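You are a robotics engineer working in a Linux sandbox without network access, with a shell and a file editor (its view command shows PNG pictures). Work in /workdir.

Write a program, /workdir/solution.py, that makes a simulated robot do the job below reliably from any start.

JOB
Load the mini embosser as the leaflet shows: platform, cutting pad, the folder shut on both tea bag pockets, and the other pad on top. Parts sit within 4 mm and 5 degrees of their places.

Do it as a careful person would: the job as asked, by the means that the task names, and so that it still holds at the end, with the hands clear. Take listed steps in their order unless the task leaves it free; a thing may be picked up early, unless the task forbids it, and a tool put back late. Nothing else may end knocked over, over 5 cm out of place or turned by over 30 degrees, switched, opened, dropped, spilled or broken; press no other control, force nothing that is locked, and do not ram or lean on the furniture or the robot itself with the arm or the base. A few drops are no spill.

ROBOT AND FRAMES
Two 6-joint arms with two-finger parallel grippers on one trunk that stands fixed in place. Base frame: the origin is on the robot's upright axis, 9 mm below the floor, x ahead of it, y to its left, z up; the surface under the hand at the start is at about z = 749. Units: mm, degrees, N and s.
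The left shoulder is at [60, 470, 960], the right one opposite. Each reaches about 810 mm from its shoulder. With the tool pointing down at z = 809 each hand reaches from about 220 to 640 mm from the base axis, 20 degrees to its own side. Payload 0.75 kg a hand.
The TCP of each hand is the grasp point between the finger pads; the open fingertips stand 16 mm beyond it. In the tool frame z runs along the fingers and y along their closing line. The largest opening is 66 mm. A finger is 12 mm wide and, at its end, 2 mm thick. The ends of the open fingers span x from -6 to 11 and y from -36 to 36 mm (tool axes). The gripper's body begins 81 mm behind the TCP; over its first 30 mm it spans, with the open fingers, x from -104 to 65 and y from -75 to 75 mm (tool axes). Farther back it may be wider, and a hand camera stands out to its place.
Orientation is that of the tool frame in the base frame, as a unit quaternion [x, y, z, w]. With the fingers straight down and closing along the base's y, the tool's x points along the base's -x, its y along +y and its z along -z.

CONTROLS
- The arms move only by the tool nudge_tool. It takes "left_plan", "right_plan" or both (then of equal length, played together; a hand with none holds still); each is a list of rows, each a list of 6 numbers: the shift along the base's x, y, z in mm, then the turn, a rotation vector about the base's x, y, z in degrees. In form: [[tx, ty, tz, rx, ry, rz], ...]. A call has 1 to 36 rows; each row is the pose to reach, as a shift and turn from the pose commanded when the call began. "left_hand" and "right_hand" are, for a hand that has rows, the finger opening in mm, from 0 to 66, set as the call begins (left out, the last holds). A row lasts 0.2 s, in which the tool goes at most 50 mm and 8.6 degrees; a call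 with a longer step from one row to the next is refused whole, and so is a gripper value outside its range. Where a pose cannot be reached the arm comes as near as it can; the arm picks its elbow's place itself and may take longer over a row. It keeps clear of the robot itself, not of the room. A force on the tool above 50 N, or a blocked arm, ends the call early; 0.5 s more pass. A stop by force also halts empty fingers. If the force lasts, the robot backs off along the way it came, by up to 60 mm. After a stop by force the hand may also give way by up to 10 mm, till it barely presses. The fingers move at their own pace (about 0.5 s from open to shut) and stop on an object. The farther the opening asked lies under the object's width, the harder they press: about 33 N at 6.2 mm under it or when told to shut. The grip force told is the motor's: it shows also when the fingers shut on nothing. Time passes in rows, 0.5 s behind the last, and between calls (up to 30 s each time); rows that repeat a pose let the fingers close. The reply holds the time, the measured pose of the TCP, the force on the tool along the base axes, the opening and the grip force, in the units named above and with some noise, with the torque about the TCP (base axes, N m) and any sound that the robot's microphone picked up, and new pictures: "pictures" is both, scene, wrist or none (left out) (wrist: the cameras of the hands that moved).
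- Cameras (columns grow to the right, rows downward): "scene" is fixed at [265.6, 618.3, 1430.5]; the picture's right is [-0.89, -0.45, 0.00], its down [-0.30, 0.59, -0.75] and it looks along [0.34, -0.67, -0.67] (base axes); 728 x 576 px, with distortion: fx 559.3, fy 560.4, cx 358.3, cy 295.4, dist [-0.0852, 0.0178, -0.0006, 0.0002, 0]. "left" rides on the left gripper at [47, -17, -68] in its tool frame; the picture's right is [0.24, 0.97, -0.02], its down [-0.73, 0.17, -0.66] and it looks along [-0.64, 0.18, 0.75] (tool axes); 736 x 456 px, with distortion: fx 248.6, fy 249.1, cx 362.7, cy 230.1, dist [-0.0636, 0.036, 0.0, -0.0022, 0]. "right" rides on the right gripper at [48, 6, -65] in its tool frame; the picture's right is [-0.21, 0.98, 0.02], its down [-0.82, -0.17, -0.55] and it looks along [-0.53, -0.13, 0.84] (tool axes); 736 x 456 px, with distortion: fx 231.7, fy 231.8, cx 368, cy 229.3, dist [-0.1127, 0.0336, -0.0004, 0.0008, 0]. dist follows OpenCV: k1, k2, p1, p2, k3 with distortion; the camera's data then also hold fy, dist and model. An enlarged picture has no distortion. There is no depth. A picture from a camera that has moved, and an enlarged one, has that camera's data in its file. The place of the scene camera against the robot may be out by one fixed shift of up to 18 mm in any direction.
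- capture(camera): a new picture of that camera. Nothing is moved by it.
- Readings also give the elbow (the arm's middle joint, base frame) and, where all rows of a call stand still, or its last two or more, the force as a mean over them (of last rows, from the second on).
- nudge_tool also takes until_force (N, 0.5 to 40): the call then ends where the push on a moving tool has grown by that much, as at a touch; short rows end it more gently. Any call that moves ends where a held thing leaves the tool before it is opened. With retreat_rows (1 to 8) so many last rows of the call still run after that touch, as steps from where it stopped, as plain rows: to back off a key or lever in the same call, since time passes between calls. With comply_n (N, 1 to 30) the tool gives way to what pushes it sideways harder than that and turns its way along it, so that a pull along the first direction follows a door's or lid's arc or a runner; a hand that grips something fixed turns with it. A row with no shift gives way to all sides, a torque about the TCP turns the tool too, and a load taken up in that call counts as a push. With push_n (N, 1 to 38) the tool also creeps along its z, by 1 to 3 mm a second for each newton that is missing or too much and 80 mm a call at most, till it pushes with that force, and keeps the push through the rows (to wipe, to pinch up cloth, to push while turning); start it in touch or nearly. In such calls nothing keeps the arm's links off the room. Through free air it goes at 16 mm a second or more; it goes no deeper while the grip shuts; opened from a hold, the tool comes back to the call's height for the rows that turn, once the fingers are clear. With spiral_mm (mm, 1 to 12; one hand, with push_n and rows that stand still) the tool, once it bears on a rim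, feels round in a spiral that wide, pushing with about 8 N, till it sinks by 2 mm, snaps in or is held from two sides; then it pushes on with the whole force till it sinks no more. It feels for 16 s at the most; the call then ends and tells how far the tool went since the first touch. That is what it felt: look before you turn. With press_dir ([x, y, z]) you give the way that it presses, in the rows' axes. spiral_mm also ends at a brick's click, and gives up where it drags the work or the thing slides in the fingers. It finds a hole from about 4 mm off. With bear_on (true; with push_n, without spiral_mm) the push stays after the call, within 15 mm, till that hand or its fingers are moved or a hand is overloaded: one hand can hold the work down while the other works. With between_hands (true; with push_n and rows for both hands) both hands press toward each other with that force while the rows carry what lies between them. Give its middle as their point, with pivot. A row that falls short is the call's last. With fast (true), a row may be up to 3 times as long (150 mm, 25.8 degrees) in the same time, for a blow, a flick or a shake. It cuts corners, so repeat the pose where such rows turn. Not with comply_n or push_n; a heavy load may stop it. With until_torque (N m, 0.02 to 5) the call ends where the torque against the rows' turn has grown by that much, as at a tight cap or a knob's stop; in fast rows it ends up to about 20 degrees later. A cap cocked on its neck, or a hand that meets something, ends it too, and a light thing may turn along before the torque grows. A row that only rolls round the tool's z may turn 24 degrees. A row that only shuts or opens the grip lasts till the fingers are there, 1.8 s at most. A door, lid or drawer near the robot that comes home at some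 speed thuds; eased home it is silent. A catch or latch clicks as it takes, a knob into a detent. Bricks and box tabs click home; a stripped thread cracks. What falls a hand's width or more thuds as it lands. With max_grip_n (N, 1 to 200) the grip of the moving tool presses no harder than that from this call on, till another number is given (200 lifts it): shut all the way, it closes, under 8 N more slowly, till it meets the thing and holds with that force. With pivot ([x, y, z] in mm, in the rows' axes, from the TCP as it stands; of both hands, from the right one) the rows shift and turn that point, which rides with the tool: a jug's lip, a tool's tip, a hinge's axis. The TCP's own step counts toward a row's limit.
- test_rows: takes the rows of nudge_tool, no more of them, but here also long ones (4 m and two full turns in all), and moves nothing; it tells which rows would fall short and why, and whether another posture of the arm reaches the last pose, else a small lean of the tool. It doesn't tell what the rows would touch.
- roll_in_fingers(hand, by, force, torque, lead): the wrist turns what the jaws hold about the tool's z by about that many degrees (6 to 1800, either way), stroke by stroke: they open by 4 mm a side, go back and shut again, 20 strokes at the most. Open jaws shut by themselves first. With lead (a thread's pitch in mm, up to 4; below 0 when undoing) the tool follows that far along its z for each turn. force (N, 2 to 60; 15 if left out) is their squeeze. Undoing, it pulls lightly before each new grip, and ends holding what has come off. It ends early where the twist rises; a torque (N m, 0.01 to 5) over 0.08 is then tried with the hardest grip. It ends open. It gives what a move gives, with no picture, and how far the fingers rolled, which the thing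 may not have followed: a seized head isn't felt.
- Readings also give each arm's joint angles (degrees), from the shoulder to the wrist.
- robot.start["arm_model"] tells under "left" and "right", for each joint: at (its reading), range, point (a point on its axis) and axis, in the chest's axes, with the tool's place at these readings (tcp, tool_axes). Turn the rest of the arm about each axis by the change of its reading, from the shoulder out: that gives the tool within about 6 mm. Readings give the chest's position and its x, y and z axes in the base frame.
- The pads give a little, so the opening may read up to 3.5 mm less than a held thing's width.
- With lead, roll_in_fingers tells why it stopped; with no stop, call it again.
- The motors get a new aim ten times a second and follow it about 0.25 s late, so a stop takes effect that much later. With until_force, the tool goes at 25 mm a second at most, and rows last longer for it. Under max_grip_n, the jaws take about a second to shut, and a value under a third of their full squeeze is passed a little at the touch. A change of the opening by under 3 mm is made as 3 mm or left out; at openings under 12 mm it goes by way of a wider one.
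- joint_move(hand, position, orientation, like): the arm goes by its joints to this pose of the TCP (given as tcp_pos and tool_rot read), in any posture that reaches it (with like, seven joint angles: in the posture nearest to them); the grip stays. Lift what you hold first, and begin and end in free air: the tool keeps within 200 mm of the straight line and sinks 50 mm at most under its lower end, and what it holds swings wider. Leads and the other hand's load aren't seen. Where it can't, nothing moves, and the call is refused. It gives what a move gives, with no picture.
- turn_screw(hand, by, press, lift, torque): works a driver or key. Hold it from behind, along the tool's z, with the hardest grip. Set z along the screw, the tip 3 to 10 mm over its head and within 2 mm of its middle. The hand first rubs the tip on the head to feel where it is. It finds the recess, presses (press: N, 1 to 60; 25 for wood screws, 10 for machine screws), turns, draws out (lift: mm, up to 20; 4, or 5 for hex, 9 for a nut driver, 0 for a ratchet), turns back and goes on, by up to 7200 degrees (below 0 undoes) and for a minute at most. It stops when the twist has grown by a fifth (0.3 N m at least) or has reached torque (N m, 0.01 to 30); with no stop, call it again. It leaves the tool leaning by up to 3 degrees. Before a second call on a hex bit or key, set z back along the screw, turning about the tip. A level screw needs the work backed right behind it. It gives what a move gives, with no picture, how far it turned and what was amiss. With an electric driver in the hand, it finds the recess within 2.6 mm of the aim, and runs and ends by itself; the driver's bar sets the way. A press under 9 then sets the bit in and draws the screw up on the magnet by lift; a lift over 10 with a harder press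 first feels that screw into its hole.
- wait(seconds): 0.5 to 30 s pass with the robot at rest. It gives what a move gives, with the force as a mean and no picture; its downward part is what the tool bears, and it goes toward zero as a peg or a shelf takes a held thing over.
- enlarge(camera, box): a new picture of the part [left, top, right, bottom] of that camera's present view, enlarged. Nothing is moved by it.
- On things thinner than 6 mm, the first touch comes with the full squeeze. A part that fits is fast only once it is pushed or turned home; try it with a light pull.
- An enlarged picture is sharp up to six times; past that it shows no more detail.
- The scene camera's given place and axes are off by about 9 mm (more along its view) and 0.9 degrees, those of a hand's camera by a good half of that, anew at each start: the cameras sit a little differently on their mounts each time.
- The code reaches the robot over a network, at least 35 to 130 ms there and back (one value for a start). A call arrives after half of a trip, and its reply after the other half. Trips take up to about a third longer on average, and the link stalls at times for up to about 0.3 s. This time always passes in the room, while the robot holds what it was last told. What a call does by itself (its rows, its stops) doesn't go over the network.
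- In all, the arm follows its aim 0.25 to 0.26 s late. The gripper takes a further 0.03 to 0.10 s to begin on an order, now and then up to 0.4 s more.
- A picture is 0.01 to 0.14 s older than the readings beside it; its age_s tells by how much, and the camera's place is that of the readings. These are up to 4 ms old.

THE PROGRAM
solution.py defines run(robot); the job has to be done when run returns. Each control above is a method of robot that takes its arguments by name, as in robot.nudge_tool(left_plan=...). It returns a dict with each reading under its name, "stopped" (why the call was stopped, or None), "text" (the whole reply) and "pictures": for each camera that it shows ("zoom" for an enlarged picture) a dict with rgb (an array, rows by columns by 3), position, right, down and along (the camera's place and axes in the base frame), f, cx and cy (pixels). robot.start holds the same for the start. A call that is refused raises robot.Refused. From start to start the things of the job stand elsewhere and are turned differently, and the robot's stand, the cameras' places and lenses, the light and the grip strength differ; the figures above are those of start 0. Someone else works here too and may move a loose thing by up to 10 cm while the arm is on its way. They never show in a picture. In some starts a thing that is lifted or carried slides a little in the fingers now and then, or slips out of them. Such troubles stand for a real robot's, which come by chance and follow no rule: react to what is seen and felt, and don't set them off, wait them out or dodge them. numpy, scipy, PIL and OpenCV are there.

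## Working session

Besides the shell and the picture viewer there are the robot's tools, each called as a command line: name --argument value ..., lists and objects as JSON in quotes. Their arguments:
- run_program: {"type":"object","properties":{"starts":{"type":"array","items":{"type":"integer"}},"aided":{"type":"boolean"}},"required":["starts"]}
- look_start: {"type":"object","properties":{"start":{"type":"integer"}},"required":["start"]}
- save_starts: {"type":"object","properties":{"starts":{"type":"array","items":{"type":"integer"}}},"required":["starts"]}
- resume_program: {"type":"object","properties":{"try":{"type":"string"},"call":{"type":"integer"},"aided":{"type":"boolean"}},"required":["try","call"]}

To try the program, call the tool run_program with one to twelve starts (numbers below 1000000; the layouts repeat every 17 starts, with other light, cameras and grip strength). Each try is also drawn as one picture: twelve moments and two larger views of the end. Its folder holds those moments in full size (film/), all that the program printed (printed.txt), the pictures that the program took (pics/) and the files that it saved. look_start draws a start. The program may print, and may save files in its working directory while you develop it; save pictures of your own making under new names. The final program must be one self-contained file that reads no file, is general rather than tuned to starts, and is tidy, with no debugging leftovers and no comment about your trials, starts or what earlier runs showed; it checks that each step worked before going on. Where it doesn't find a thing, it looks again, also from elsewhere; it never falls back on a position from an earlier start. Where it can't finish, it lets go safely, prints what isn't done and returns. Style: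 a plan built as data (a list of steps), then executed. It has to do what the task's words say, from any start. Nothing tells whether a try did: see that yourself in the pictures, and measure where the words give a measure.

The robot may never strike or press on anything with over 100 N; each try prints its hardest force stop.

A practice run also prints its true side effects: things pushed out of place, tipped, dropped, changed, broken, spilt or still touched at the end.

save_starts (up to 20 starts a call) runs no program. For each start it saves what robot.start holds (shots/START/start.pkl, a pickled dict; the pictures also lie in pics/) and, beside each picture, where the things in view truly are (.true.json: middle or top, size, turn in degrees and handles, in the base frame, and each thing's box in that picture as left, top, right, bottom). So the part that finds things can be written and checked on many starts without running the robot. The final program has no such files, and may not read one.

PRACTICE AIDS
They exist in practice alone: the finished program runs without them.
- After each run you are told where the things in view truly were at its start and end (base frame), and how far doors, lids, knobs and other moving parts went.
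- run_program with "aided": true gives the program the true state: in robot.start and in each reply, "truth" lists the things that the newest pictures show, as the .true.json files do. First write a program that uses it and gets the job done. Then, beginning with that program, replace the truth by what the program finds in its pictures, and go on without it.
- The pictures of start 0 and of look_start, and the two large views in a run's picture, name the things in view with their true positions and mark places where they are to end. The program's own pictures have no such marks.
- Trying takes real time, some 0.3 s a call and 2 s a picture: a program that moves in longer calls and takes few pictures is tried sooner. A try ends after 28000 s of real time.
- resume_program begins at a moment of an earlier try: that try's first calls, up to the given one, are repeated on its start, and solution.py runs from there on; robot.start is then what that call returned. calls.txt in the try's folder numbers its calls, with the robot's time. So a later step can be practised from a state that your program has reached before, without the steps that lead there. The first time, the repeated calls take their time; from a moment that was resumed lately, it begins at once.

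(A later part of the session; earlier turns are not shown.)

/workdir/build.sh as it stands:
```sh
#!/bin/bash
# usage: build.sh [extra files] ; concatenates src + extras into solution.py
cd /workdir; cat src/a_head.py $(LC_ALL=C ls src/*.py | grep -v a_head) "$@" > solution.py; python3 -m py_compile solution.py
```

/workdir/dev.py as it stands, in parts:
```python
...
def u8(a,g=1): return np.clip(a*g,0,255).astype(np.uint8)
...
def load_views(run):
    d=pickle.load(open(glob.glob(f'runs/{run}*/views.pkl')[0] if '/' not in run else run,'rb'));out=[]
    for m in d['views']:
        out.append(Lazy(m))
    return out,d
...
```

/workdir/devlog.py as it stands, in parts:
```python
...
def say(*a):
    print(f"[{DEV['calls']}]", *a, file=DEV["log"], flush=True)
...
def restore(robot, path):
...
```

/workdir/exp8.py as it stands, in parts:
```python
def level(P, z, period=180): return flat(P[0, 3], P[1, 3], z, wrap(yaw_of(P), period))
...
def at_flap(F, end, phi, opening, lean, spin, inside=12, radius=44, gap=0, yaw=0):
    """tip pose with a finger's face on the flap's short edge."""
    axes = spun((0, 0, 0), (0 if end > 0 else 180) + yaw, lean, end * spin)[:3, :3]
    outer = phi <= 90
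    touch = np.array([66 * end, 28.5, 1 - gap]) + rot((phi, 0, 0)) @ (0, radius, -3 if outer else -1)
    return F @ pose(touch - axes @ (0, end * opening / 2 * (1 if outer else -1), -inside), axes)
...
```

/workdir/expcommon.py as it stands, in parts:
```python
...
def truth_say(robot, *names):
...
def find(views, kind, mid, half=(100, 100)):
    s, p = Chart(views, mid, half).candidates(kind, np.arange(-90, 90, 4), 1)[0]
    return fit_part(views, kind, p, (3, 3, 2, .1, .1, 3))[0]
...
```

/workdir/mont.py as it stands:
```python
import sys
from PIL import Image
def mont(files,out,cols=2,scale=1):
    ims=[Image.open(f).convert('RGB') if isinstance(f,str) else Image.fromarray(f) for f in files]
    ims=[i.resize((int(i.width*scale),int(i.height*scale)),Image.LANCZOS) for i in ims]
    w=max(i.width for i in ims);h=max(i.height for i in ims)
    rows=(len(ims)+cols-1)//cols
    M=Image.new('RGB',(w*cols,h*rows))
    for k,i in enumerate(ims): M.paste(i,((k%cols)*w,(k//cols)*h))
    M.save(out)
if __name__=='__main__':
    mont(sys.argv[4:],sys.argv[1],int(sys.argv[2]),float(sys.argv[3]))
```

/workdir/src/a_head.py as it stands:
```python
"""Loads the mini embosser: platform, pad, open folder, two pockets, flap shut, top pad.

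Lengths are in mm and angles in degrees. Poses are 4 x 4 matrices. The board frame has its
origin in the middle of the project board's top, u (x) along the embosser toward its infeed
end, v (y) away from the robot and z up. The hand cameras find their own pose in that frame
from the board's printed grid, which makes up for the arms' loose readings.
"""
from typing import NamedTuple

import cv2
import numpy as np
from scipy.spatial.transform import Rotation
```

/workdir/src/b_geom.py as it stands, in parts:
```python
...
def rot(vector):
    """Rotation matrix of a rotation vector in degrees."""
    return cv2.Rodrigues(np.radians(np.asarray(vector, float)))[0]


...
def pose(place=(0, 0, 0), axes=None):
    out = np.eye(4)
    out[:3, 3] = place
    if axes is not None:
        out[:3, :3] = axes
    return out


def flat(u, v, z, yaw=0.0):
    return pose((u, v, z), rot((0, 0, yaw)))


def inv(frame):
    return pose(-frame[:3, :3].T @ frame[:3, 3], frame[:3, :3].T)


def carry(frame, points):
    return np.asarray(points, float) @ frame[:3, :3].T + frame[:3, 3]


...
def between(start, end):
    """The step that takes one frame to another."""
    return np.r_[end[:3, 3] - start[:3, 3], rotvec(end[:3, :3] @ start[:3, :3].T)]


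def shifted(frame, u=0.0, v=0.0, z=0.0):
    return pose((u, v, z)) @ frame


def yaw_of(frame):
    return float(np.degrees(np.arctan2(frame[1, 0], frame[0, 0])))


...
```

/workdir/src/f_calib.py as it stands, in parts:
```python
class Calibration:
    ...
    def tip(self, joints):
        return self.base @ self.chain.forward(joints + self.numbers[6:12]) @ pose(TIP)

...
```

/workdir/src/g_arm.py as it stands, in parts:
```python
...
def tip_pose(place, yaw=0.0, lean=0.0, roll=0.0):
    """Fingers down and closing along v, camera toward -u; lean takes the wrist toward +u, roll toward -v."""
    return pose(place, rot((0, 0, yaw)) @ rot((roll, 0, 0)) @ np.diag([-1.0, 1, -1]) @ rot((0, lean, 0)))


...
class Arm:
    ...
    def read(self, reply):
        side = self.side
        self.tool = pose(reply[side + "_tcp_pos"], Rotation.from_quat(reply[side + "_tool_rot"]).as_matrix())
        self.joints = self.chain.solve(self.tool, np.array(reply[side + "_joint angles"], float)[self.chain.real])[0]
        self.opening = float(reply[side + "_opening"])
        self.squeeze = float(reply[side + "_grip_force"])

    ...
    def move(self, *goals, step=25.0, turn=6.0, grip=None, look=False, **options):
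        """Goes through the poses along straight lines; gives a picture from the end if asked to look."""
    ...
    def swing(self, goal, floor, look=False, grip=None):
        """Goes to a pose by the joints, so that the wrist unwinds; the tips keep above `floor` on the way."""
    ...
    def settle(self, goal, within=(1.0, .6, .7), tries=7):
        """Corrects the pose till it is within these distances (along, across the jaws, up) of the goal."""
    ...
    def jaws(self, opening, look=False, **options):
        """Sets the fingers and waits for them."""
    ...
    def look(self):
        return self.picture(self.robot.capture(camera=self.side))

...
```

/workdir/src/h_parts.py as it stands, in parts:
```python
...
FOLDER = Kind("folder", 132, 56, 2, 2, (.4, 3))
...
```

```bash
cd /workdir && head -12 runs/018_start1/dev.txt; cat > show.py <<'E'
from dev import *
run=sys.argv[1];V,d=load_views(run);calls=[int(a) for a in sys.argv[3:]];scale=float(sys.argv[2])
print([(v.call,v.side[0]) for v in V if min(calls)-3<=v.call<=max(calls)+3])
ims=[]
for l in V:
    if l.call in calls:
        v=l();im=u8(255*(v.rgb/255)**.7);cv2.putText(im,f'{v.call}',(5,28),0,1,(255,0,0),2);ims.append(im)
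        print(v.call,v.side,v.tip[:3,3],v.opening,v.located)
mont(ims,'my/a.png',2 if scale>.7 else 3,scale)
E
python3 show.py 018 .66 1 2 3 4 5 6 7 8 9
```

```text
[1] [-237.53 -116.58   14.  ] 4.082099357921378
[6] under [ 1.78 -1.22 -0.59  0.05  0.14 -0.12]
[8]    T mini embossing folder [-222. -120.   13.] 5.0 0 
[8]    T mini folder flap [-226.  -63.   13.]   180.0
[10]    T mini embossing folder [-222. -120.   13.] 5.0 0 
[10]    T mini folder flap [-226.  -63.   13.]   180.0
[13]    T mini embossing folder [-222. -120.   13.] 5.0 0 
[13]    T mini folder flap [-226.  -63.   13.]   180.0
[14] 0.0 26.1
[15]    T mini embossing folder [-222. -120.   13.] 5.0 0 
[15]    T mini folder flap [-226.  -63.   13.]   180.0
[17]    T mini embossing folder [-222. -120.   13.] 5.0 0 
[(1, 'l'), (2, 'l'), (5, 'l'), (6, 'l'), (7, 'l'), (9, 'l'), (11, 'l')]
1 left [-232.95  -99.11   89.71] 65.9 True
2 left [-305.79  -50.97   59.08] 28.0 True
5 left [-306.92  -49.3    13.85] 28.0 True
6 left [-289.36  -48.94   13.57] 28.0 True
7 left [-291.71  -66.96   40.08] 28.0 True
9 left [-289.84  -90.74   46.43] 12.0 True
```

View /workdir/my/a.png

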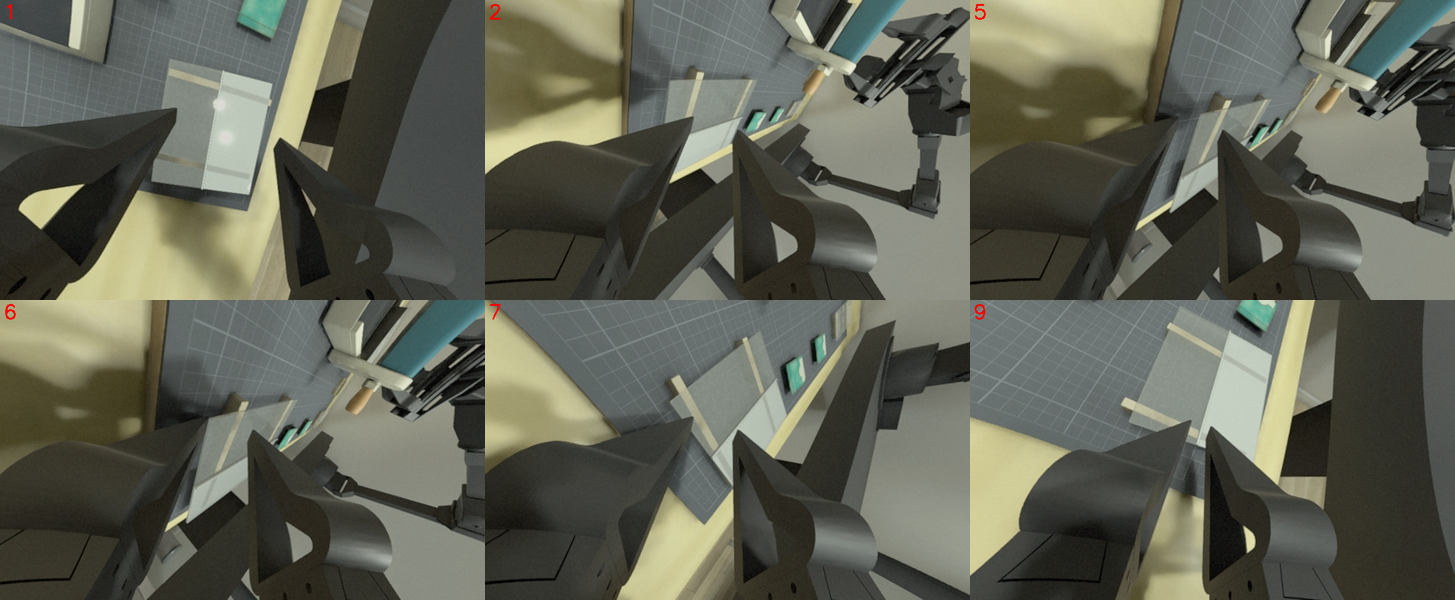

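```bash
cd /workdir && cat > exp9.py <<'E'
def body(robot):
    L, R = restore(robot, '/workdir/runs/017_start1/pad.ckpt')
    robot.start['truth'] = pickle.load(open('/workdir/runs/017_start1/views.pkl', 'rb'))['start']['truth']
    v = L.swing(tip_pose((-235, -100, 90), 180, 30), 120, look=True)
    F = level(find([v], FOLDER, (-235, -115, 14)), 14); say(F[:3, 3], yaw_of(F))
    end = -1
    A = lambda phi, op=28, **k: at_flap(F, end, phi, op, 50, 90 - phi, **k)
    under = A(0, gap=1.5, inside=11)
    out = shifted(under, *(F[:3, 0] * end * 16))
    L.swing(shifted(out, z=45), 90, look=True, grip=28)
    L.move(shifted(out, z=10)); L.settle(shifted(out, z=10), (3, 2, 2))
    L.move(out, step=5); L.settle(out, (3, 2, 1)); L.look()
    def rep():
        say('finger', carry(inv(F) @ L.tip, (0, -14, 0))); truth_say(robot, 'folder')
    rep()
    for x in (8, 4, 0):
        L.move(shifted(under, *(F[:3, 0] * end * x)), step=4, look=True); rep()
    for z in (3, 6, 9, 12, 16, 20):
        L.move(shifted(under, z=z), step=4, look=True); rep()
E
./build.sh devlog.py expcommon.py exp8.py exp9.py
```

```text
(no output)
```

resume_program --try "017_start1" --call 55 --aided true

```text
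start 1: the program ran to its end; ended at 145 s after 26 calls; force stops 0; side effects: mini flap is still touched; picture: runs/019_start1/film.png
truly, at the start (base frame, mm): mini platform middle [488.0, -397.0, 752.0], turned -93.0 degrees; mini cutting pad middle [387.0, -361.0, 757.0], turned -94.0 degrees; mini embossing folder middle [292.0, 102.0, 758.0], turned -89.0 degrees; small tea bag pocket middle [291.0, -60.0, 756.0], turned -88.0 degrees; small tea bag pocket middle [284.0, -175.0, 756.0], turned -96.0 degrees; mini cutting pad middle [284.0, -355.0, 757.0], turned -92.0 degrees; mini crank middle [455.0, -53.0, 811.0], turned to -0.0 degrees (shut 0.0, open 360.0); mini folder flap middle [349.0, 103.0, 758.0], turned to 180.0 degrees (shut 0.0, open 180.0); mini embosser middle [475.0, -83.0, 794.0], turned -93.0 degrees; mini roller middle [476.0, -61.0, 764.0], turned to -0.0 degrees (shut 0.0, open 360.0); grey project board middle [396.0, -141.0, 745.0], turned -93.0 degrees; leaflet middle [700.0, -87.0, 866.0], turned -103.0 degrees
truly, at the end (base frame, mm): mini platform middle [469.0, -160.0, 782.0], turned -93.0 degrees; mini cutting pad middle [470.0, -160.0, 790.0], turned -94.0 degrees; mini embossing folder middle [291.0, 101.0, 765.0], turned -89.0 degrees; small tea bag pocket middle [293.0, -45.0, 756.0], turned -98.0 degrees; small tea bag pocket middle [284.0, -175.0, 756.0], turned -96.0 degrees; mini cutting pad middle [284.0, -355.0, 757.0], turned -92.0 degrees; mini folder flap middle [348.0, 102.0, 766.0], turned to 179.9 degrees (shut 0.0, open 180.0); mini embosser middle [474.0, -83.0, 794.0], turned -93.0 degrees; mini crank middle [455.0, -53.0, 811.0], turned to -0.1 degrees (shut 0.0, open 360.0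); grey project board middle [396.0, -141.0, 745.0], turned -93.0 degrees; mini roller middle [476.0, -61.0, 764.0], turned to -0.1 degrees (shut 0.0, open 360.0); leaflet middle [700.0, -87.0, 866.0], turned -103.0 degrees
truly, parts that move: mini crank turns from 0 (shut) to 360 (open) degrees: -0 at the start, -0.1 to -0 on the way, -0.1 at the end; mini folder flap turns from 0 (shut) to 180 (open) degrees: 180 at the start, 179.9 to 180 on the way, 179.9 at the end; mini roller turns from 0 (shut) to 360 (open) degrees: -0 at the start, -0.1 to -0 on the way, -0.1 at the end
```

```bash
cd /workdir && cat runs/019_start1/dev.txt
```

```text
[1] [-237.44 -116.54   14.  ] 4.075080158058171
[7] finger [-73.39  73.27 -10.26]
[8]    T mini embossing folder [-237. -117.   13.] 4.0 0 
[8]    T mini folder flap [-241.  -60.   13.]   180.0
[9] finger [-64.82  72.8  -11.84]
[10]    T mini embossing folder [-237. -117.   13.] 4.0 0 
[10]    T mini folder flap [-241.  -60.   13.]   180.0
[11] finger [-61.56  72.13 -11.79]
[12]    T mini embossing folder [-237. -117.   13.] 4.0 0 
[12]    T mini folder flap [-241.  -60.   13.]   180.0
[13] finger [-58.21  72.04 -10.67]
[14]    T mini embossing folder [-237. -117.   13.] 4.0 0 
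[14]    T mini folder flap [-241.  -60.   13.]   180.0
[15] finger [-58.33  72.47  -7.23]
[16]    T mini embossing folder [-237. -117.   14.] 4.0 1 
[16]    T mini folder flap [-242.  -61.   14.]   180.0
[17] finger [-57.1   71.91  -4.22]
[18]    T mini embossing folder [-236. -118.   15.] 4.0 2 
[18]    T mini folder flap [-241.  -61.   15.]   180.0
[19] finger [-57.04  72.36  -2.05]
[20]    T mini embossing folder [-236. -118.   16.] 4.0 3 
[20]    T mini folder flap [-240.  -61.   16.]   180.0
[21] finger [-58.01  72.4    0.21]
[22]    T mini embossing folder [-236. -118.   17.] 4.0 4 
[22]    T mini folder flap [-240.  -61.   17.]   179.9
[23] finger [-58.12  72.55   4.39]
[24]    T mini embossing folder [-236. -118.   18.] 4.0 6 
[24]    T mini folder flap [-240.  -61.   19.]   179.9
[25] finger [-57.81  72.51   9.79]
[26]    T mini embossing folder [-236. -118.   20.] 4.0 8 
[26]    T mini folder flap [-240.  -61.   21.]   179.9
[26] cpu 1.7093553570000002
```

```bash
cd /workdir && cat > exp9.py <<'E'
def body(robot):
    L, R = restore(robot, '/workdir/runs/017_start1/pad.ckpt')
    robot.start['truth'] = pickle.load(open('/workdir/runs/017_start1/views.pkl', 'rb'))['start']['truth']
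    v = L.swing(tip_pose((-235, -100, 90), 180, 30), 120, look=True)
    F = level(find([v], FOLDER, (-235, -115, 14)), 14); say(F[:3, 3], yaw_of(F))
    def finger(y, z, roll, lean=20, du=0):
        Rr = rot((-roll, 0, 0))
        return F @ pose(np.array([du, y, z]) - Rr @ (0, 33, 0), Rr @ tip_pose((0, 0, 0), 180, lean)[:3, :3])
    def rep():
        say('finger', carry(inv(F) @ L.tip, (0, -33, 0))); truth_say(robot, 'folder')
    L.swing(finger(90, 40, 45), 90, look=True, grip=66)
    L.move(finger(90, 3, 45)); L.settle(finger(90, 3, 45), (3, 2, 2))
    L.move(finger(90, -10, 45)); L.settle(finger(90, -10, 45), (3, 2, 1))
    L.move(finger(78, -10, 45), step=4); rep()
    def arc(phi, r=48):
        p = np.array([0, 28.5, 1]) + rot((phi, 0, 0)) @ (0, r, -3)
        return finger(p[1], p[2], max(45 - phi * .6, 0))
    for phi in (0, 10, 20, 30, 45, 60, 75, 85, 75, 65, 55, 45, 35, 60, 85, 95, 105, 115, 125):
        L.move(arc(phi), step=4); say(phi); rep()
E
./build.sh devlog.py expcommon.py exp8.py exp9.py
```

```text
(no output)
```

resume_program --try "017_start1" --call 55 --aided true

```text
start 1: the program ran to its end; ended at 163 s after 44 calls; force stops 0; side effects: none; picture: runs/020_start1/film.png
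truly, at the start (base frame, mm): mini platform middle [488.0, -397.0, 752.0], turned -93.0 degrees; mini cutting pad middle [387.0, -361.0, 757.0], turned -94.0 degrees; mini embossing folder middle [292.0, 102.0, 758.0], turned -89.0 degrees; small tea bag pocket middle [291.0, -60.0, 756.0], turned -88.0 degrees; small tea bag pocket middle [284.0, -175.0, 756.0], turned -96.0 degrees; mini cutting pad middle [284.0, -355.0, 757.0], turned -92.0 degrees; mini crank middle [455.0, -53.0, 811.0], turned to -0.0 degrees (shut 0.0, open 360.0); mini folder flap middle [349.0, 103.0, 758.0], turned to 180.0 degrees (shut 0.0, open 180.0); mini embosser middle [475.0, -83.0, 794.0], turned -93.0 degrees; mini roller middle [476.0, -61.0, 764.0], turned to -0.0 degrees (shut 0.0, open 360.0); grey project board middle [396.0, -141.0, 745.0], turned -93.0 degrees; leaflet middle [700.0, -87.0, 866.0], turned -103.0 degrees
truly, at the end (base frame, mm): mini platform middle [469.0, -160.0, 782.0], turned -93.0 degrees; mini cutting pad middle [470.0, -160.0, 790.0], turned -94.0 degrees; mini embossing folder middle [283.0, 101.0, 758.0], turned -88.0 degrees; small tea bag pocket middle [293.0, -45.0, 756.0], turned -98.0 degrees; small tea bag pocket middle [284.0, -175.0, 756.0], turned -96.0 degrees; mini cutting pad middle [284.0, -355.0, 757.0], turned -92.0 degrees; mini folder flap middle [339.0, 103.0, 758.0], turned to 180.0 degrees (shut 0.0, open 180.0); mini embosser middle [474.0, -83.0, 794.0], turned -93.0 degrees; mini crank middle [455.0, -53.0, 811.0], turned to -0.1 degrees (shut 0.0, open 360.0); grey project board middle [396.0, -141.0, 745.0], turned -93.0 degrees; mini roller middle [476.0, -61.0, 764.0], turned to -0.1 degrees (shut 0.0, open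 360.0); leaflet middle [700.0, -87.0, 866.0], turned -103.0 degrees
truly, parts that move: mini crank turns from 0 (shut) to 360 (open) degrees: -0 at the start, -0.1 to -0 on the way, -0.1 at the end; mini folder flap turns from 0 (shut) to 180 (open) degrees: 180 at the start, 153.8 to 180 on the way, 180 at the end; mini roller turns from 0 (shut) to 360 (open) degrees: -0 at the start, -0.1 to -0 on the way, -0.1 at the end
```

```bash
cd /workdir && cat runs/020_start1/dev.txt | sed 's/^\[[0-9]*\] *//; s/T mini embossing//; s/T mini folder//' | tr '\n' ' ' | sed 's/finger/\nfinger/g'
```

```text
[-237.44 -116.54   14.  ] 4.075080158058171 
finger [  0.72  79.76 -11.57]  folder [-237. -117.   13.] 4.0 0   flap [-241.  -60.   13.]   180.0 0 
finger [-2.06 73.59 -8.28]  folder [-237. -118.   13.] 4.0 0   flap [-241.  -61.   14.]   177.4 10 
finger [ 0.08 75.69  5.83]  folder [-237. -117.   13.] 3.0 0   flap [-240.  -61.   22.]   162.8 20 
finger [-1.22 72.79 14.66]  folder [-237. -121.   13.] 4.0 0   flap [-241.  -66.   25.]   156.8 30 
finger [ 0.28 71.84 22.35]  folder [-236. -125.   13.] 4.0 0   flap [-240.  -70.   26.]   153.8 45 
finger [-1.38 63.82 32.77]  folder [-236. -126.   13.] 5.0 0   flap [-241.  -70.   13.]   180.0 60 
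finger [ 1.4  54.01 41.17]  folder [-236. -126.   13.] 5.0 0   flap [-241.  -70.   13.]   180.0 75 
finger [ 0.81 43.41 47.47]  folder [-236. -126.   13.] 5.0 0   flap [-241.  -70.   13.]   180.0 85 
finger [-0.69 36.08 48.52]  folder [-236. -126.   13.] 5.0 0   flap [-241.  -70.   13.]   180.0 75 
finger [ 0.9  45.22 45.47]  folder [-236. -126.   13.] 5.0 0   flap [-241.  -70.   13.]   180.0 65 
finger [-1.15 52.02 43.53]  folder [-236. -126.   13.] 5.0 0   flap [-241.  -70.   13.]   180.0 55 
finger [ 0.52 58.54 39.66]  folder [-236. -126.   13.] 5.0 0   flap [-241.  -70.   13.]   180.0 45 
finger [ 0.37 64.42 32.51]  folder [-236. -126.   13.] 5.0 0   flap [-241.  -70.   13.]   180.0 35 
finger [ 0.45 70.17 26.76]  folder [-236. -126.   13.] 5.0 0   flap [-241.  -70.   13.]   180.0 60 
finger [-0.21 54.39 40.47]  folder [-236. -126.   13.] 5.0 0   flap [-241.  -70.   13.]   180.0 85 
finger [-0.64 34.88 47.67]  folder [-236. -126.   13.] 5.0 0   flap [-241.  -70.   13.]   180.0 95 
finger [-0.74 28.55 48.84]  folder [-236. -126.   13.] 5.0 0   flap [-241.  -70.   13.]   180.0 105 
finger [-0.27 19.38 48.22]  folder [-236. -126.   13.] 5.0 0   flap [-241.  -70.   13.]   180.0 115 
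finger [ 0.3  10.74 46.46]  folder [-236. -126.   13.] 5.0 0   flap [-241.  -70.   13.]   180.0 125 
finger [-0.3   3.4  42.35]  folder [-236. -126.   13.] 5.0 0   flap [-241.  -70.   13.]   180.0 cpu 0.9677450559999999 
```

```bash
cd /workdir
cat > fork.py <<'E'
def finger_points():
    rings = np.array([[(4, 0, 1.5), (-4, 0, -1.5), (-4, 2.5, -1.5), (4, 3, 1.5)],
                      [(7.3, 0, -21), (-11.6, 0, -21), (-11.6, 10, -21), (7.3, 16, -21)],
                      [(14, 0, -42), (-19.5, 0, -42), (-19.5, 20, -42), (14, 27, -42)]], float)
    return np.vstack([a + (b - a) * t for a, b in zip(rings, rings[1:]) for t in np.linspace(0, 1, 22)])
FP = finger_points()
def fork(end, phi, opening, lean, yaw=0, slack=3, inside=12, radius=48, gap=0, spin=None, info=False):
    """in the folder frame"""
    flap = rot((phi, 0, 0))
    for s in np.arange(-110, 91, 1.0) if spin is None else [spin]:
        axes = (tip_pose((0, 0, 0), (0 if end > 0 else 180) + end * yaw, lean) @ flat(0, 0, 0, end * s))[:3, :3]
        outer, inner = (((FP + (0, opening / 2, 0)) * (1, side * end, 1)) @ axes.T @ flap * (end, 1, 1) for side in (1, -1))
        edge = max(outer[:, 0].min(), inner[:, 0].min()) + inside
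        outer, inner = outer[outer[:, 0] < edge], inner[inner[:, 0] < edge]
        a, b = outer[outer[:, 2].argmax()], inner[inner[:, 2].argmin()]
        if b[2] - a[2] >= 2 + slack: break
    shift = np.array([66 - edge, radius - a[1], -3 - gap - a[2]])
    out = pose(np.array([0, 28.5, 1]) + flap @ (shift * (end, 1, 1)), axes)
    if info: return s, (a + shift).round(), (b + shift).round(), round(carry(out, np.vstack([(FP + (0, opening / 2, 0)) * (1, q, 1) for q in (1, -1)]))[:, 2].min(), 1)
    return out
E
cat > t.py <<'E'
from dev import *
exec(open('fork.py').read())
for op,lean,yaw in((30,55,0),(30,55,-20),(20,55,-20),(20,55,0),(12,55,0)):
    print(op,lean,yaw)
    for phi in (0,15,30,45,60,75,90): print('  ',phi,*fork(1,phi,op,lean,yaw,info=True))
E
python3 t.py
```

```text
30 55 0
   0 47.0 [65. 48. -3.] [47. 20.  2.] -16.1
   15 29.0 [66. 48. -3.] [52. 17.  2.] -5.4
   30 9.0 [66. 48. -3.] [58. 15.  2.] 6.2
   45 -7.0 [65. 48. -3.] [61. 13.  3.] 12.2
   60 -21.0 [66. 48. -3.] [61. 10.  2.] 10.1
   75 -35.0 [66. 48. -3.] [66.  9.  3.] 7.0
   90 -51.0 [66. 48. -3.] [66.  6.  2.] 3.2
30 55 -20
   0 47.0 [65. 48. -3.] [38. 28.  2.] -16.1
   15 34.0 [66. 48. -3.] [41. 25.  2.] -5.2
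   30 15.0 [65. 48. -3.] [46. 20.  2.] 6.2
   45 -4.0 [66. 48. -3.] [52. 17.  2.] 14.3
   60 -26.0 [66. 48. -3.] [59. 14.  2.] 13.5
   75 -42.0 [65. 48. -3.] [61. 12.  2.] 11.4
   90 -55.0 [66. 48. -3.] [61.  7.  2.] 6.4
20 55 -20
   0 68.0 [66. 48. -3.] [43. 38.  2.] -13.9
   15 55.0 [65. 48. -3.] [41. 44.  2.] -2.8
   30 44.0 [65. 48. -3.] [42. 42.  2.] 8.1
   45 17.0 [65. 48. -3.] [50. 28.  2.] 16.6
   60 -5.0 [66. 48. -3.] [55. 24.  2.] 22.8
   75 -28.0 [66. 48. -3.] [60. 22.  2.] 22.2
   90 -45.0 [66. 48. -3.] [61. 19.  2.] 18.9
20 55 0
   0 68.0 [66. 48. -3.] [48. 31.  2.] -13.9
   15 48.0 [65. 48. -3.] [51. 28.  2.] -3.5
   30 29.0 [66. 48. -3.] [55. 25.  2.] 6.5
   45 7.0 [66. 48. -3.] [60. 23.  2.] 16.7
   60 -11.0 [65. 48. -3.] [61. 22.  2.] 20.2
   75 -26.0 [66. 48. -3.] [65. 20.  2.] 19.0
   90 -42.0 [65. 48. -3.] [65. 19.  2.] 16.3
12 55 0
   0 90.0 [66. 48. -3.] [47. 60. -1.] -12.6
   15 90.0 [66. 48. -3.] [47. 60. -5.] -0.0
   30 90.0 [66. 48. -3.] [47. 60. -8.] 11.8
   45 44.0 [65. 48. -3.] [49. 39.  2.] 18.5
   60 12.0 [66. 48. -3.] [60. 29.  2.] 24.8
   75 -9.0 [66. 48. -3.] [61. 28.  2.] 28.1
   90 -26.0 [65. 48. -3.] [65. 28.  2.] 26.5
```

```bash
cd /workdir && cat > exp9.py <<'E'
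def body(robot):
    L, R = restore(robot, '/workdir/runs/017_start1/pad.ckpt')
    robot.start['truth'] = pickle.load(open('/workdir/runs/017_start1/views.pkl', 'rb'))['start']['truth']
    v = L.swing(tip_pose((-235, -100, 90), 180, 30), 120, look=True)
    F = level(find([v], FOLDER, (-235, -115, 14)), 14); say(F[:3, 3], yaw_of(F))
    end = -1
    def rep(x):
        say('finger', x); truth_say(robot, 'folder')
    under = F @ fork(end, 0, 26, 52, inside=8, gap=.5)
    out = shifted(under, *(F[:3, 0] * end * 16))
    L.swing(shifted(out, z=45), 90, look=True, grip=26)
    L.move(shifted(out, z=10)); L.settle(shifted(out, z=10), (3, 2, 2))
    L.move(out, step=5); L.settle(out, (3, 2, 1)); L.look()
    L.move(under, step=4, look=True); rep(between(under, L.tip))
    for phi in (10, 20, 30, 45, 60, 75, 88):
        g = F @ fork(end, phi, 26, 52, inside=13)
        L.move(g, step=5, look=True); rep((phi, between(g, L.tip)))
    g = F @ tip_pose((-45, 30.5, 38), 180, 45)
    L.move(g, step=5, look=True); rep('caged')
    g = F @ tip_pose((-10, 30.5, 38), 180, 20)
    L.move(g, step=8, look=True); L.settle(g); rep('middle')
    H = F @ pose((0, 28.5, 1))
    for a in (0, 10, -10, 20, -20, 30, -30, -40, 40):
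        L.jaws(0); g2 = H @ pose((0, 0, 0), rot((a, 0, 0))) @ inv(H) @ g
        L.move(g2, step=5, look=True); L.settle(g2, (2, 2, 1)); rep(('held', a, L.opening))
        L.jaws(24, True); robot.wait(seconds=3); rep('free')
E
./build.sh devlog.py expcommon.py exp8.py fork.py exp9.py; cat > brief.sh <<'E'
cat runs/$1*/dev.txt | sed 's/T mini embossing//; s/T mini folder//; s/T mini//; s/T small tea bag//' | sed -E 's/^\[[0-9]*\]    +/@/' | tr '\n' ' ' | sed -E 's/ (\[[0-9]+\] )/\n\1/g; s/@/|/g'; echo
E
chmod +x brief.sh
```

```text
(no output)
```

resume_program --try "017_start1" --call 55 --aided true

```text
start 1: the program ran to its end; ended at 207 s after 62 calls; force stops 0; side effects: none; picture: runs/021_start1/film.png
truly, at the start (base frame, mm): mini platform middle [488.0, -397.0, 752.0], turned -93.0 degrees; mini cutting pad middle [387.0, -361.0, 757.0], turned -94.0 degrees; mini embossing folder middle [292.0, 102.0, 758.0], turned -89.0 degrees; small tea bag pocket middle [291.0, -60.0, 756.0], turned -88.0 degrees; small tea bag pocket middle [284.0, -175.0, 756.0], turned -96.0 degrees; mini cutting pad middle [284.0, -355.0, 757.0], turned -92.0 degrees; mini crank middle [455.0, -53.0, 811.0], turned to -0.0 degrees (shut 0.0, open 360.0); mini folder flap middle [349.0, 103.0, 758.0], turned to 180.0 degrees (shut 0.0, open 180.0); mini embosser middle [475.0, -83.0, 794.0], turned -93.0 degrees; mini roller middle [476.0, -61.0, 764.0], turned to -0.0 degrees (shut 0.0, open 360.0); grey project board middle [396.0, -141.0, 745.0], turned -93.0 degrees; leaflet middle [700.0, -87.0, 866.0], turned -103.0 degrees
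truly, at the end (base frame, mm): mini platform middle [469.0, -160.0, 782.0], turned -93.0 degrees; mini cutting pad middle [470.0, -160.0, 790.0], turned -94.0 degrees; mini embossing folder middle [279.0, 78.0, 758.0], turned -85.0 degrees; small tea bag pocket middle [293.0, -45.0, 756.0], turned -98.0 degrees; small tea bag pocket middle [284.0, -175.0, 756.0], turned -96.0 degrees; mini cutting pad middle [284.0, -355.0, 757.0], turned -92.0 degrees; mini folder flap middle [336.0, 83.0, 758.0], turned to 180.0 degrees (shut 0.0, open 180.0); mini embosser middle [474.0, -83.0, 794.0], turned -93.0 degrees; mini crank middle [455.0, -53.0, 811.0], turned to -0.1 degrees (shut 0.0, open 360.0); grey project board middle [396.0, -141.0, 745.0], turned -93.0 degrees; mini roller middle [476.0, -61.0, 764.0], turned to -0.1 degrees (shut 0.0, open 360.0); leaflet middle [700.0, -87.0, 866.0], turned -103.0 degrees
truly, parts that move: mini crank turns from 0 (shut) to 360 (open) degrees: -0 at the start, -0.1 to -0 on the way, -0.1 at the end; mini folder flap turns from 0 (shut) to 180 (open) degrees: 180 at the start, 163.4 to 180 on the way, 180 at the end; mini roller turns from 0 (shut) to 360 (open) degrees: -0 at the start, -0.1 to -0 on the way, -0.1 at the end
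ry: body(Logged(robot))
         ~~~~^^^^^^^^^^^^^^^
  File "solution.py", line 1112, in body
    L.move(g2, step=5, look=True); L.settle(g2, (2, 2, 1)); rep(('held', a, L.opening))
    ~~~~~~^^^^^^^^^^^^^^^^^^^^^^^
  File "solution.py", line 668, in move
    raise Trouble(f"the {self.side} arm cannot reach {np.round(via[:3, 3])}")
<run_path>.Trouble: the left arm cannot reach [-249. -102.   48.]
```

```bash
cd /workdir && ./brief.sh 021
```

```text
[1] [-237.53 -116.56   14.  ] 4.07917133410264
[7] finger [ 1.03  0.64  0.91  0.05 -0.1   0.16] |folder [-235. -117.   13.] 3.0 0  |flap [-238.  -61.   13.]   180.0
[9] finger (10, array([-0.05, -1.31, -3.62, -0.44,  0.23, -0.14])) |folder [-232. -118.   13.] 3.0 0  |flap [-234.  -62.   13.]   180.0
[11] finger (20, array([-1.2 , -1.12, -0.42, -0.19,  0.27, -0.08])) |folder [-231. -119.   17.] 3.0 5  |flap [-234.  -62.   17.]   179.3
[13] finger (30, array([ 0.28,  0.75, -0.23, -0.17, -0.11,  0.05])) |folder [-229. -120.   16.] 3.0 3  |flap [-231.  -64.   22.]   167.9
[15] finger (45, array([-1.29, -0.04,  0.6 ,  0.06,  0.11,  0.06])) |folder [-225. -124.   18.] 6.0 7  |flap [-231.  -68.   27.]   163.4
[17] finger (60, array([ 1.18, -0.8 ,  0.49, -0.03, -0.12, -0.09])) |folder [-213. -128.   13.] 8.0 0  |flap [-221.  -72.   13.]   180.0
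[19] finger (75, array([ 0.66,  0.66,  0.14, -0.14,  0.09, -0.08])) |folder [-213. -128.   13.] 8.0 0  |flap [-221.  -72.   13.]   180.0
[21] finger (88, array([-0.9 , -2.08, -0.9 ,  0.14,  0.17, -0.05])) |folder [-213. -128.   13.] 8.0 0  |flap [-221.  -72.   13.]   180.0
[23] finger caged |folder [-213. -128.   13.] 8.0 0  |flap [-221.  -72.   13.]   180.0
[28] finger middle |folder [-213. -128.   13.] 8.0 0  |flap [-221.  -72.   13.]   180.0
[31] finger ('held', 0, 0.0) |folder [-213. -128.   13.] 8.0 0  |flap [-221.  -72.   13.]   180.0
[34] finger free |folder [-213. -128.   13.] 8.0 0  |flap [-221.  -72.   13.]   180.0
[37] finger ('held', 10, 0.0) |folder [-213. -128.   13.] 8.0 0  |flap [-221.  -72.   13.]   180.0
[40] finger free |folder [-213. -128.   13.] 8.0 0  |flap [-221.  -72.   13.]   180.0
[43] finger ('held', -10, 0.0) |folder [-213. -128.   13.] 8.0 0  |flap [-221.  -72.   13.]   180.0
[46] finger free |folder [-213. -128.   13.] 8.0 0  |flap [-221.  -72.   13.]   180.0
[50] finger ('held', 20, 0.0) |folder [-213. -128.   13.] 8.0 0  |flap [-221.  -72.   13.]   180.0
[53] finger free |folder [-213. -128.   13.] 8.0 0  |flap [-221.  -72.   13.]   180.0
[57] finger ('held', -20, 0.0) |folder [-213. -128.   13.] 8.0 0  |flap [-221.  -72.   13.]   180.0
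[60] finger free |folder [-213. -128.   13.] 8.0 0  |flap [-221.  -72.   13.]   180.0
[62] Traceback (most recent call last):   File "solution.py", line 934, in dev_run     try: body(Logged(robot))          ~~~~^^^^^^^^^^^^^^^   File "solution.py", line 1112, in body     L.move(g2, step=5, look=True); L.settle(g2, (2, 2, 1)); rep(('held', a, L.opening))     ~~~~~~^^^^^^^^^^^^^^^^^^^^^^^   File "solution.py", line 668, in move     raise Trouble(f"the {self.side} arm cannot reach {np.round(via[:3, 3])}") <run_path>.Trouble: the left arm cannot reach [-249. -102.   48.] 
[62] cpu 3.314975659 
```

```bash
cd /workdir && cat > exp9.py <<'E'
def body(robot):
    L, R = restore(robot, '/workdir/runs/017_start1/pad.ckpt')
    robot.start['truth'] = pickle.load(open('/workdir/runs/017_start1/views.pkl', 'rb'))['start']['truth']
    v = L.swing(tip_pose((-235, -100, 90), 180, 30), 120, look=True)
    F = level(find([v], FOLDER, (-235, -115, 14)), 14); say(F[:3, 3], yaw_of(F))
    H = F @ pose((0, 28.5, 1))
    def arc(phi, r, d, roll, op, lean=0):
        Rr = rot((-roll, 0, 0))
        return H @ pose(rot((phi, 0, 0)) @ (0, r, d) - Rr @ (0, op / 2, 0), Rr @ tip_pose((0, 0, 0), 180, lean)[:3, :3])
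    def rep(x):
        say('finger', x); truth_say(robot, 'folder')
    L.swing(arc(0, 62, 40, 55, 24), 90, look=True, grip=24)
    L.move(arc(0, 62, 2, 55, 24)); L.settle(arc(0, 62, 2, 55, 24), (3, 2, 2))
    L.move(arc(0, 62, -11, 55, 24)); L.settle(arc(0, 62, -11, 55, 24), (3, 2, 1))
    L.move(arc(0, 46, -11, 55, 24), step=4); rep(0)
    L.move(arc(15, 44, -8, 55, 24), step=4); rep(15)
    L.move(arc(33, 42, -3.5, 55, 24), step=4); rep(33)
    L.move(arc(35, 42, -3, 55, 14), step=4, grip=14); rep(35)
    L.move(arc(35, 42, -2, 55, 0), step=4, grip=0); rep(('pinched', L.opening))
    last = 35
    for a in (50, 70, 80, 90, 100, 110, 120, 130, 140):
        L.move(arc((a + last) / 2, 42, -2, 90 - (a + last) / 2, 0), arc(a, 42, -2, 90 - a, 0), step=5); L.settle(arc(a, 42, -2, 90 - a, 0), (2, 2, 1)); rep(('held', a, L.opening))
        L.jaws(14, True); rep('free'); robot.wait(seconds=3); rep('later'); L.jaws(0); last = a
E
./build.sh devlog.py expcommon.py exp8.py fork.py exp9.py
```

```text
(no output)
```

resume_program --try "017_start1" --call 55 --aided true

```text
start 1: the program ran to its end; ended at 122 s after 1 calls; force stops 0; side effects: none; picture: runs/022_start1/film.png
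truly, at the start (base frame, mm): mini platform middle [488.0, -397.0, 752.0], turned -93.0 degrees; mini cutting pad middle [387.0, -361.0, 757.0], turned -94.0 degrees; mini embossing folder middle [292.0, 102.0, 758.0], turned -89.0 degrees; small tea bag pocket middle [291.0, -60.0, 756.0], turned -88.0 degrees; small tea bag pocket middle [284.0, -175.0, 756.0], turned -96.0 degrees; mini cutting pad middle [284.0, -355.0, 757.0], turned -92.0 degrees; mini crank middle [455.0, -53.0, 811.0], turned to -0.0 degrees (shut 0.0, open 360.0); mini folder flap middle [349.0, 103.0, 758.0], turned to 180.0 degrees (shut 0.0, open 180.0); mini embosser middle [475.0, -83.0, 794.0], turned -93.0 degrees; mini roller middle [476.0, -61.0, 764.0], turned to -0.0 degrees (shut 0.0, open 360.0); grey project board middle [396.0, -141.0, 745.0], turned -93.0 degrees; leaflet middle [700.0, -87.0, 866.0], turned -103.0 degrees
truly, at the end (base frame, mm): mini platform middle [469.0, -160.0, 782.0], turned -93.0 degrees; mini cutting pad middle [470.0, -160.0, 790.0], turned -94.0 degrees; mini embossing folder middle [292.0, 102.0, 758.0], turned -89.0 degrees; small tea bag pocket middle [293.0, -45.0, 756.0], turned -98.0 degrees; small tea bag pocket middle [284.0, -175.0, 756.0], turned -96.0 degrees; mini cutting pad middle [284.0, -355.0, 757.0], turned -92.0 degrees; mini folder flap middle [349.0, 103.0, 758.0], turned to 180.0 degrees (shut 0.0, open 180.0); mini embosser middle [474.0, -83.0, 794.0], turned -93.0 degrees; grey project board middle [396.0, -141.0, 745.0], turned -93.0 degrees; mini crank middle [455.0, -53.0, 811.0], turned to -0.0 degrees (shut 0.0, open 360.0); mini roller middle [476.0, -61.0, 764.0], turned to -0.0 degrees (shut 0.0, open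 360.0); leaflet middle [700.0, -87.0, 866.0], turned -103.0 degrees
truly, parts that move: mini crank turns from 0 (shut) to 360 (open) degrees: -0 at the start, -0 to -0 on the way, -0 at the end; mini folder flap turns from 0 (shut) to 180 (open) degrees: 180 at the start, 180 to 180 on the way, 180 at the end; mini roller turns from 0 (shut) to 360 (open) degrees: -0 at the start, -0 to -0 on the way, -0 at the end
ry: body(Logged(robot))
         ~~~~^^^^^^^^^^^^^^^
  File "solution.py", line 1099, in body
    L.swing(arc(0, 62, 40, 55, 24), 90, look=True, grip=24)
    ~~~~~~~^^^^^^^^^^^^^^^^^^^^^^^^^^^^^^^^^^^^^^^^^^^^^^^^
  File "solution.py", line 677, in swing
    raise Trouble(f"the {self.side} arm cannot reach {np.round(goal[:3, 3])}")
<run_path>.Trouble: the left arm cannot reach [-243.  -33.   65.]
```

```bash
cd /workdir && ./brief.sh 022; python3 -c "
import json
for c in ('scene','left'):
  for t in json.load(open(f'/workdir/shots/1/pics/000_{c}.true.json'))['things']:
    if 'fol' in t['name']: print(t)"
```

```text
[1] [-237.53 -116.56   14.  ] 4.07917133410264
[1] Traceback (most recent call last):   File "solution.py", line 934, in dev_run     try: body(Logged(robot))          ~~~~^^^^^^^^^^^^^^^   File "solution.py", line 1099, in body     L.swing(arc(0, 62, 40, 55, 24), 90, look=True, grip=24)     ~~~~~~~^^^^^^^^^^^^^^^^^^^^^^^^^^^^^^^^^^^^^^^^^^^^^^^^   File "solution.py", line 677, in swing     raise Trouble(f"the {self.side} arm cannot reach {np.round(goal[:3, 3])}") <run_path>.Trouble: the left arm cannot reach [-243.  -33.   65.] 
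[1] cpu 0.316298609 
{'name': 'mini embossing folder', 'centre': [292.0, 102.0, 758.0], 'size': [132.0, 56.0, 2.0], 'yaw': -89.0, 'tilt': 0, 'foot_top_z': [757.0, 759.0], 'box': [229, 334, 304, 377]}
{'name': 'mini folder flap', 'centre': [349.0, 103.0, 758.0], 'handles': [[377.0, 104.0, 758.0]], 'moves': 'turns', 'axis': [-0.02, 1.0, 0.0], 'pivot': [320.0, 103.0, 760.0], 'now': 180.0, 'shut_open': [0.0, 180.0], 'box': [251, 322, 323, 360]}
{'name': 'mini embossing folder', 'centre': [292.0, 102.0, 758.0], 'size': [132.0, 56.0, 2.0], 'yaw': -89.0, 'tilt': 0, 'foot_top_z': [757.0, 759.0], 'box': [377, 21, 518, 128]}
{'name': 'mini folder flap', 'centre': [349.0, 103.0, 758.0], 'handles': [[377.0, 104.0, 758.0]], 'moves': 'turns', 'axis': [-0.02, 1.0, 0.0], 'pivot': [320.0, 103.0, 760.0], 'now': 180.0, 'shut_open': [0.0, 180.0], 'box': [361, 86, 485, 169]}
```

```bash
cd /workdir && sed -i 's/, 55, /, 45, /g; s/op, lean=0/op, lean=25/' exp9.py && ./build.sh devlog.py expcommon.py exp8.py fork.py exp9.py
```

```text
(no output)
```

resume_program --try "017_start1" --call 55 --aided true

```text
start 1: the program ran to its end; ended at 223 s after 83 calls; force stops 0; side effects: none; picture: runs/023_start1/film.png
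truly, at the start (base frame, mm): mini platform middle [488.0, -397.0, 752.0], turned -93.0 degrees; mini cutting pad middle [387.0, -361.0, 757.0], turned -94.0 degrees; mini embossing folder middle [292.0, 102.0, 758.0], turned -89.0 degrees; small tea bag pocket middle [291.0, -60.0, 756.0], turned -88.0 degrees; small tea bag pocket middle [284.0, -175.0, 756.0], turned -96.0 degrees; mini cutting pad middle [284.0, -355.0, 757.0], turned -92.0 degrees; mini crank middle [455.0, -53.0, 811.0], turned to -0.0 degrees (shut 0.0, open 360.0); mini folder flap middle [349.0, 103.0, 758.0], turned to 180.0 degrees (shut 0.0, open 180.0); mini embosser middle [475.0, -83.0, 794.0], turned -93.0 degrees; mini roller middle [476.0, -61.0, 764.0], turned to -0.0 degrees (shut 0.0, open 360.0); grey project board middle [396.0, -141.0, 745.0], turned -93.0 degrees; leaflet middle [700.0, -87.0, 866.0], turned -103.0 degrees
truly, at the end (base frame, mm): mini platform middle [469.0, -160.0, 782.0], turned -93.0 degrees; mini cutting pad middle [470.0, -160.0, 790.0], turned -94.0 degrees; mini embossing folder middle [318.0, 81.0, 758.0], turned -95.0 degrees; small tea bag pocket middle [293.0, -45.0, 756.0], turned -98.0 degrees; small tea bag pocket middle [283.0, -157.0, 756.0], turned -75.0 degrees; mini cutting pad middle [284.0, -355.0, 757.0], turned -92.0 degrees; mini folder flap middle [318.0, 81.0, 762.0], turned to -0.0 degrees (shut 0.0, open 180.0); mini embosser middle [475.0, -83.0, 794.0], turned -93.0 degrees; mini crank middle [455.0, -53.0, 811.0], turned to -0.4 degrees (shut 0.0, open 360.0); grey project board middle [396.0, -141.0, 745.0], turned -93.0 degrees; mini roller middle [476.0, -61.0, 764.0], turned to -0.4 degrees (shut 0.0, open 360.0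); leaflet middle [700.0, -87.0, 866.0], turned -103.0 degrees
truly, parts that move: mini crank turns from 0 (shut) to 360 (open) degrees: -0 at the start, -0.4 to -0 on the way, -0.4 at the end; mini folder flap turns from 0 (shut) to 180 (open) degrees: 180 at the start, -0 to 180 on the way, -0 at the end; mini roller turns from 0 (shut) to 360 (open) degrees: -0 at the start, -0.4 to -0 on the way, -0.4 at the end
 0), arc(a, 42, -2, 90 - a, 0), step=5); L.settle(arc(a, 42, -2, 90 - a, 0), (2, 2, 1)); rep(('held', a, L.opening))
    ~~~~~~^^^^^^^^^^^^^^^^^^^^^^^^^^^^^^^^^^^^^^^^^^^^^^^^^^^^^^^^^^^^^^^^^^^^^^^^^^^^^^^^^^^^^^^^
  File "solution.py", line 668, in move
    raise Trouble(f"the {self.side} arm cannot reach {np.round(via[:3, 3])}")
<run_path>.Trouble: the left arm cannot reach [-238. -104.   54.]
```

```bash
cd /workdir && ./brief.sh 023
```

```text
[1] [-237.44 -116.54   14.  ] 4.075080158058171
[5] finger 0 |folder [-237. -117.   13.] 4.0 0  |flap [-241.  -60.   13.]   180.0
[7] finger 15 |folder [-237. -121.   13.] 4.0 0  |flap [-241.  -64.   18.]   169.3
[9] finger 33 |folder [-237. -121.   13.] 4.0 0  |flap [-241.  -68.   28.]   148.1
[11] finger 35 |folder [-237. -125.   13.] 4.0 0  |flap [-240.  -72.   28.]   148.7
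[13] finger ('pinched', 1.4) |folder [-237. -110.   39.] 3.0 65  |flap [-239.  -73.   29.]   79.0
[20] finger ('held', 50, 1.3) |folder [-237. -118.   32.] 4.0 44  |flap [-239.  -74.   32.]   93.6
[22] finger free |folder [-236. -128.   13.] 4.0 0  |flap [-239.  -74.   28.]   150.3
[24] finger later |folder [-236. -128.   13.] 4.0 0  |flap [-239.  -74.   28.]   150.3
[29] finger ('held', 70, 2.2) |folder [-235. -111.   38.] 3.0 63  |flap [-237.  -82.   37.]   56.3
[31] finger free |folder [-236. -107.   40.] 3.0 71  |flap [-237.  -79.   35.]   56.4
[33] finger later |folder [-236. -107.   40.] 3.0 71  |flap [-237.  -79.   35.]   56.4
[43] finger ('held', 80, 2.0) |folder [-234. -103.   39.] 4.0 75  |flap [-235.  -83.   39.]   33.2
[45] finger free |folder [-234.  -99.   41.] 4.0 82  |flap [-235.  -80.   38.]   33.2
[47] finger later |folder [-234.  -99.   41.] 4.0 82  |flap [-235.  -80.   38.]   33.2
[53] finger ('held', 90, 1.0) |folder [-227.  -94.   53.] 4.0 76  |flap [-228.  -84.   54.]   13.5
[55] finger free |folder [-225.  -96.   38.] 5.0 68  |flap [-226.  -86.   41.]   13.9
[57] finger later |folder [-225.  -96.   38.] 5.0 68  |flap [-226.  -86.   41.]   13.9
[67] finger ('held', 100, 1.0) |folder [-225.  -94.   39.] 4.0 73  |flap [-226.  -88.   41.]   5.7
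[69] finger free |folder [-228.  -99.   23.] -8.0 21  |flap [-228.  -90.   36.]   24.2
[71] finger later |folder [-228.  -99.   23.] -8.0 21  |flap [-228.  -90.   36.]   24.2
[77] finger ('held', 110, 5.3) |folder [-221.  -88.   40.] 8.0 45  |flap [-222.  -84.   44.]   4.2
[79] !! None ['heard: thud']
[79] finger free |folder [-218.  -90.   13.] -2.0 0  |flap [-218.  -90.   17.]   -0.0
[81] finger later |folder [-218.  -90.   13.] -2.0 0  |flap [-218.  -90.   17.]   -0.0
[83] Traceback (most recent call last):   File "solution.py", line 934, in dev_run     try: body(Logged(robot))          ~~~~^^^^^^^^^^^^^^^   File "solution.py", line 1109, in body     L.move(arc((a + last) / 2, 42, -2, 90 - (a + last) / 2, 0), arc(a, 42, -2, 90 - a, 0), step=5); L.settle(arc(a, 42, -2, 90 - a, 0), (2, 2, 1)); rep(('held', a, L.opening))     ~~~~~~^^^^^^^^^^^^^^^^^^^^^^^^^^^^^^^^^^^^^^^^^^^^^^^^^^^^^^^^^^^^^^^^^^^^^^^^^^^^^^^^^^^^^^^^   File "solution.py", line 668, in move     raise Trouble(f"the {self.side} arm cannot reach {np.round(via[:3, 3])}") <run_path>.Trouble: the left arm cannot reach [-238. -104.   54.] 
[83] cpu 1.879458331 
```

```bash
cd /workdir
for r in 010 011 012 013; do echo $r; ./brief.sh $r | grep -i flap | cut -c1-170 | head -24; done
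```

```text
010
[8] F [-236.11 -116.62   14.  ] -178.2701590992646 |folder [-235. -114.   13.] -179.0 0  |flap [-234. -171.   13.]   180.0 |folder [-235. -109.   13.] -179.0 0  |flap [-2
[42] 52.2 6.3 |folder [-234. -113.   13.] -180.0 0  |flap [-234. -115.   24.]   16.5
011
012
013
[54] put [-0.13  0.16  4.4  -0.01  0.01  0.02] jump [-0.24 -0.42 -1.38 -0.14  0.08 -0.11] 65.9 |cutting pad [14. 75. 45.] 0.0 0  |folder [-233. -110.   13.] -179.0 0  |fl
[74] 0.0 25.8 |folder [-233. -110.   13.] -179.0 0  |flap [-232. -166.   13.]   180.0 |folder [-233. -110.   13.] -179.0 0  |flap [-232. -166.   13.]   180.0 |folder [-23
[88] 0.0 26.3 [ 0.79 -0.52 -0.13  0.09  0.16  0.08] |folder [-233. -110.   13.] -179.0 0  |flap [-232. -166.   13.]   180.0 |cutting pad [14. 75. 45.] 0.0 0  |folder [-23
```

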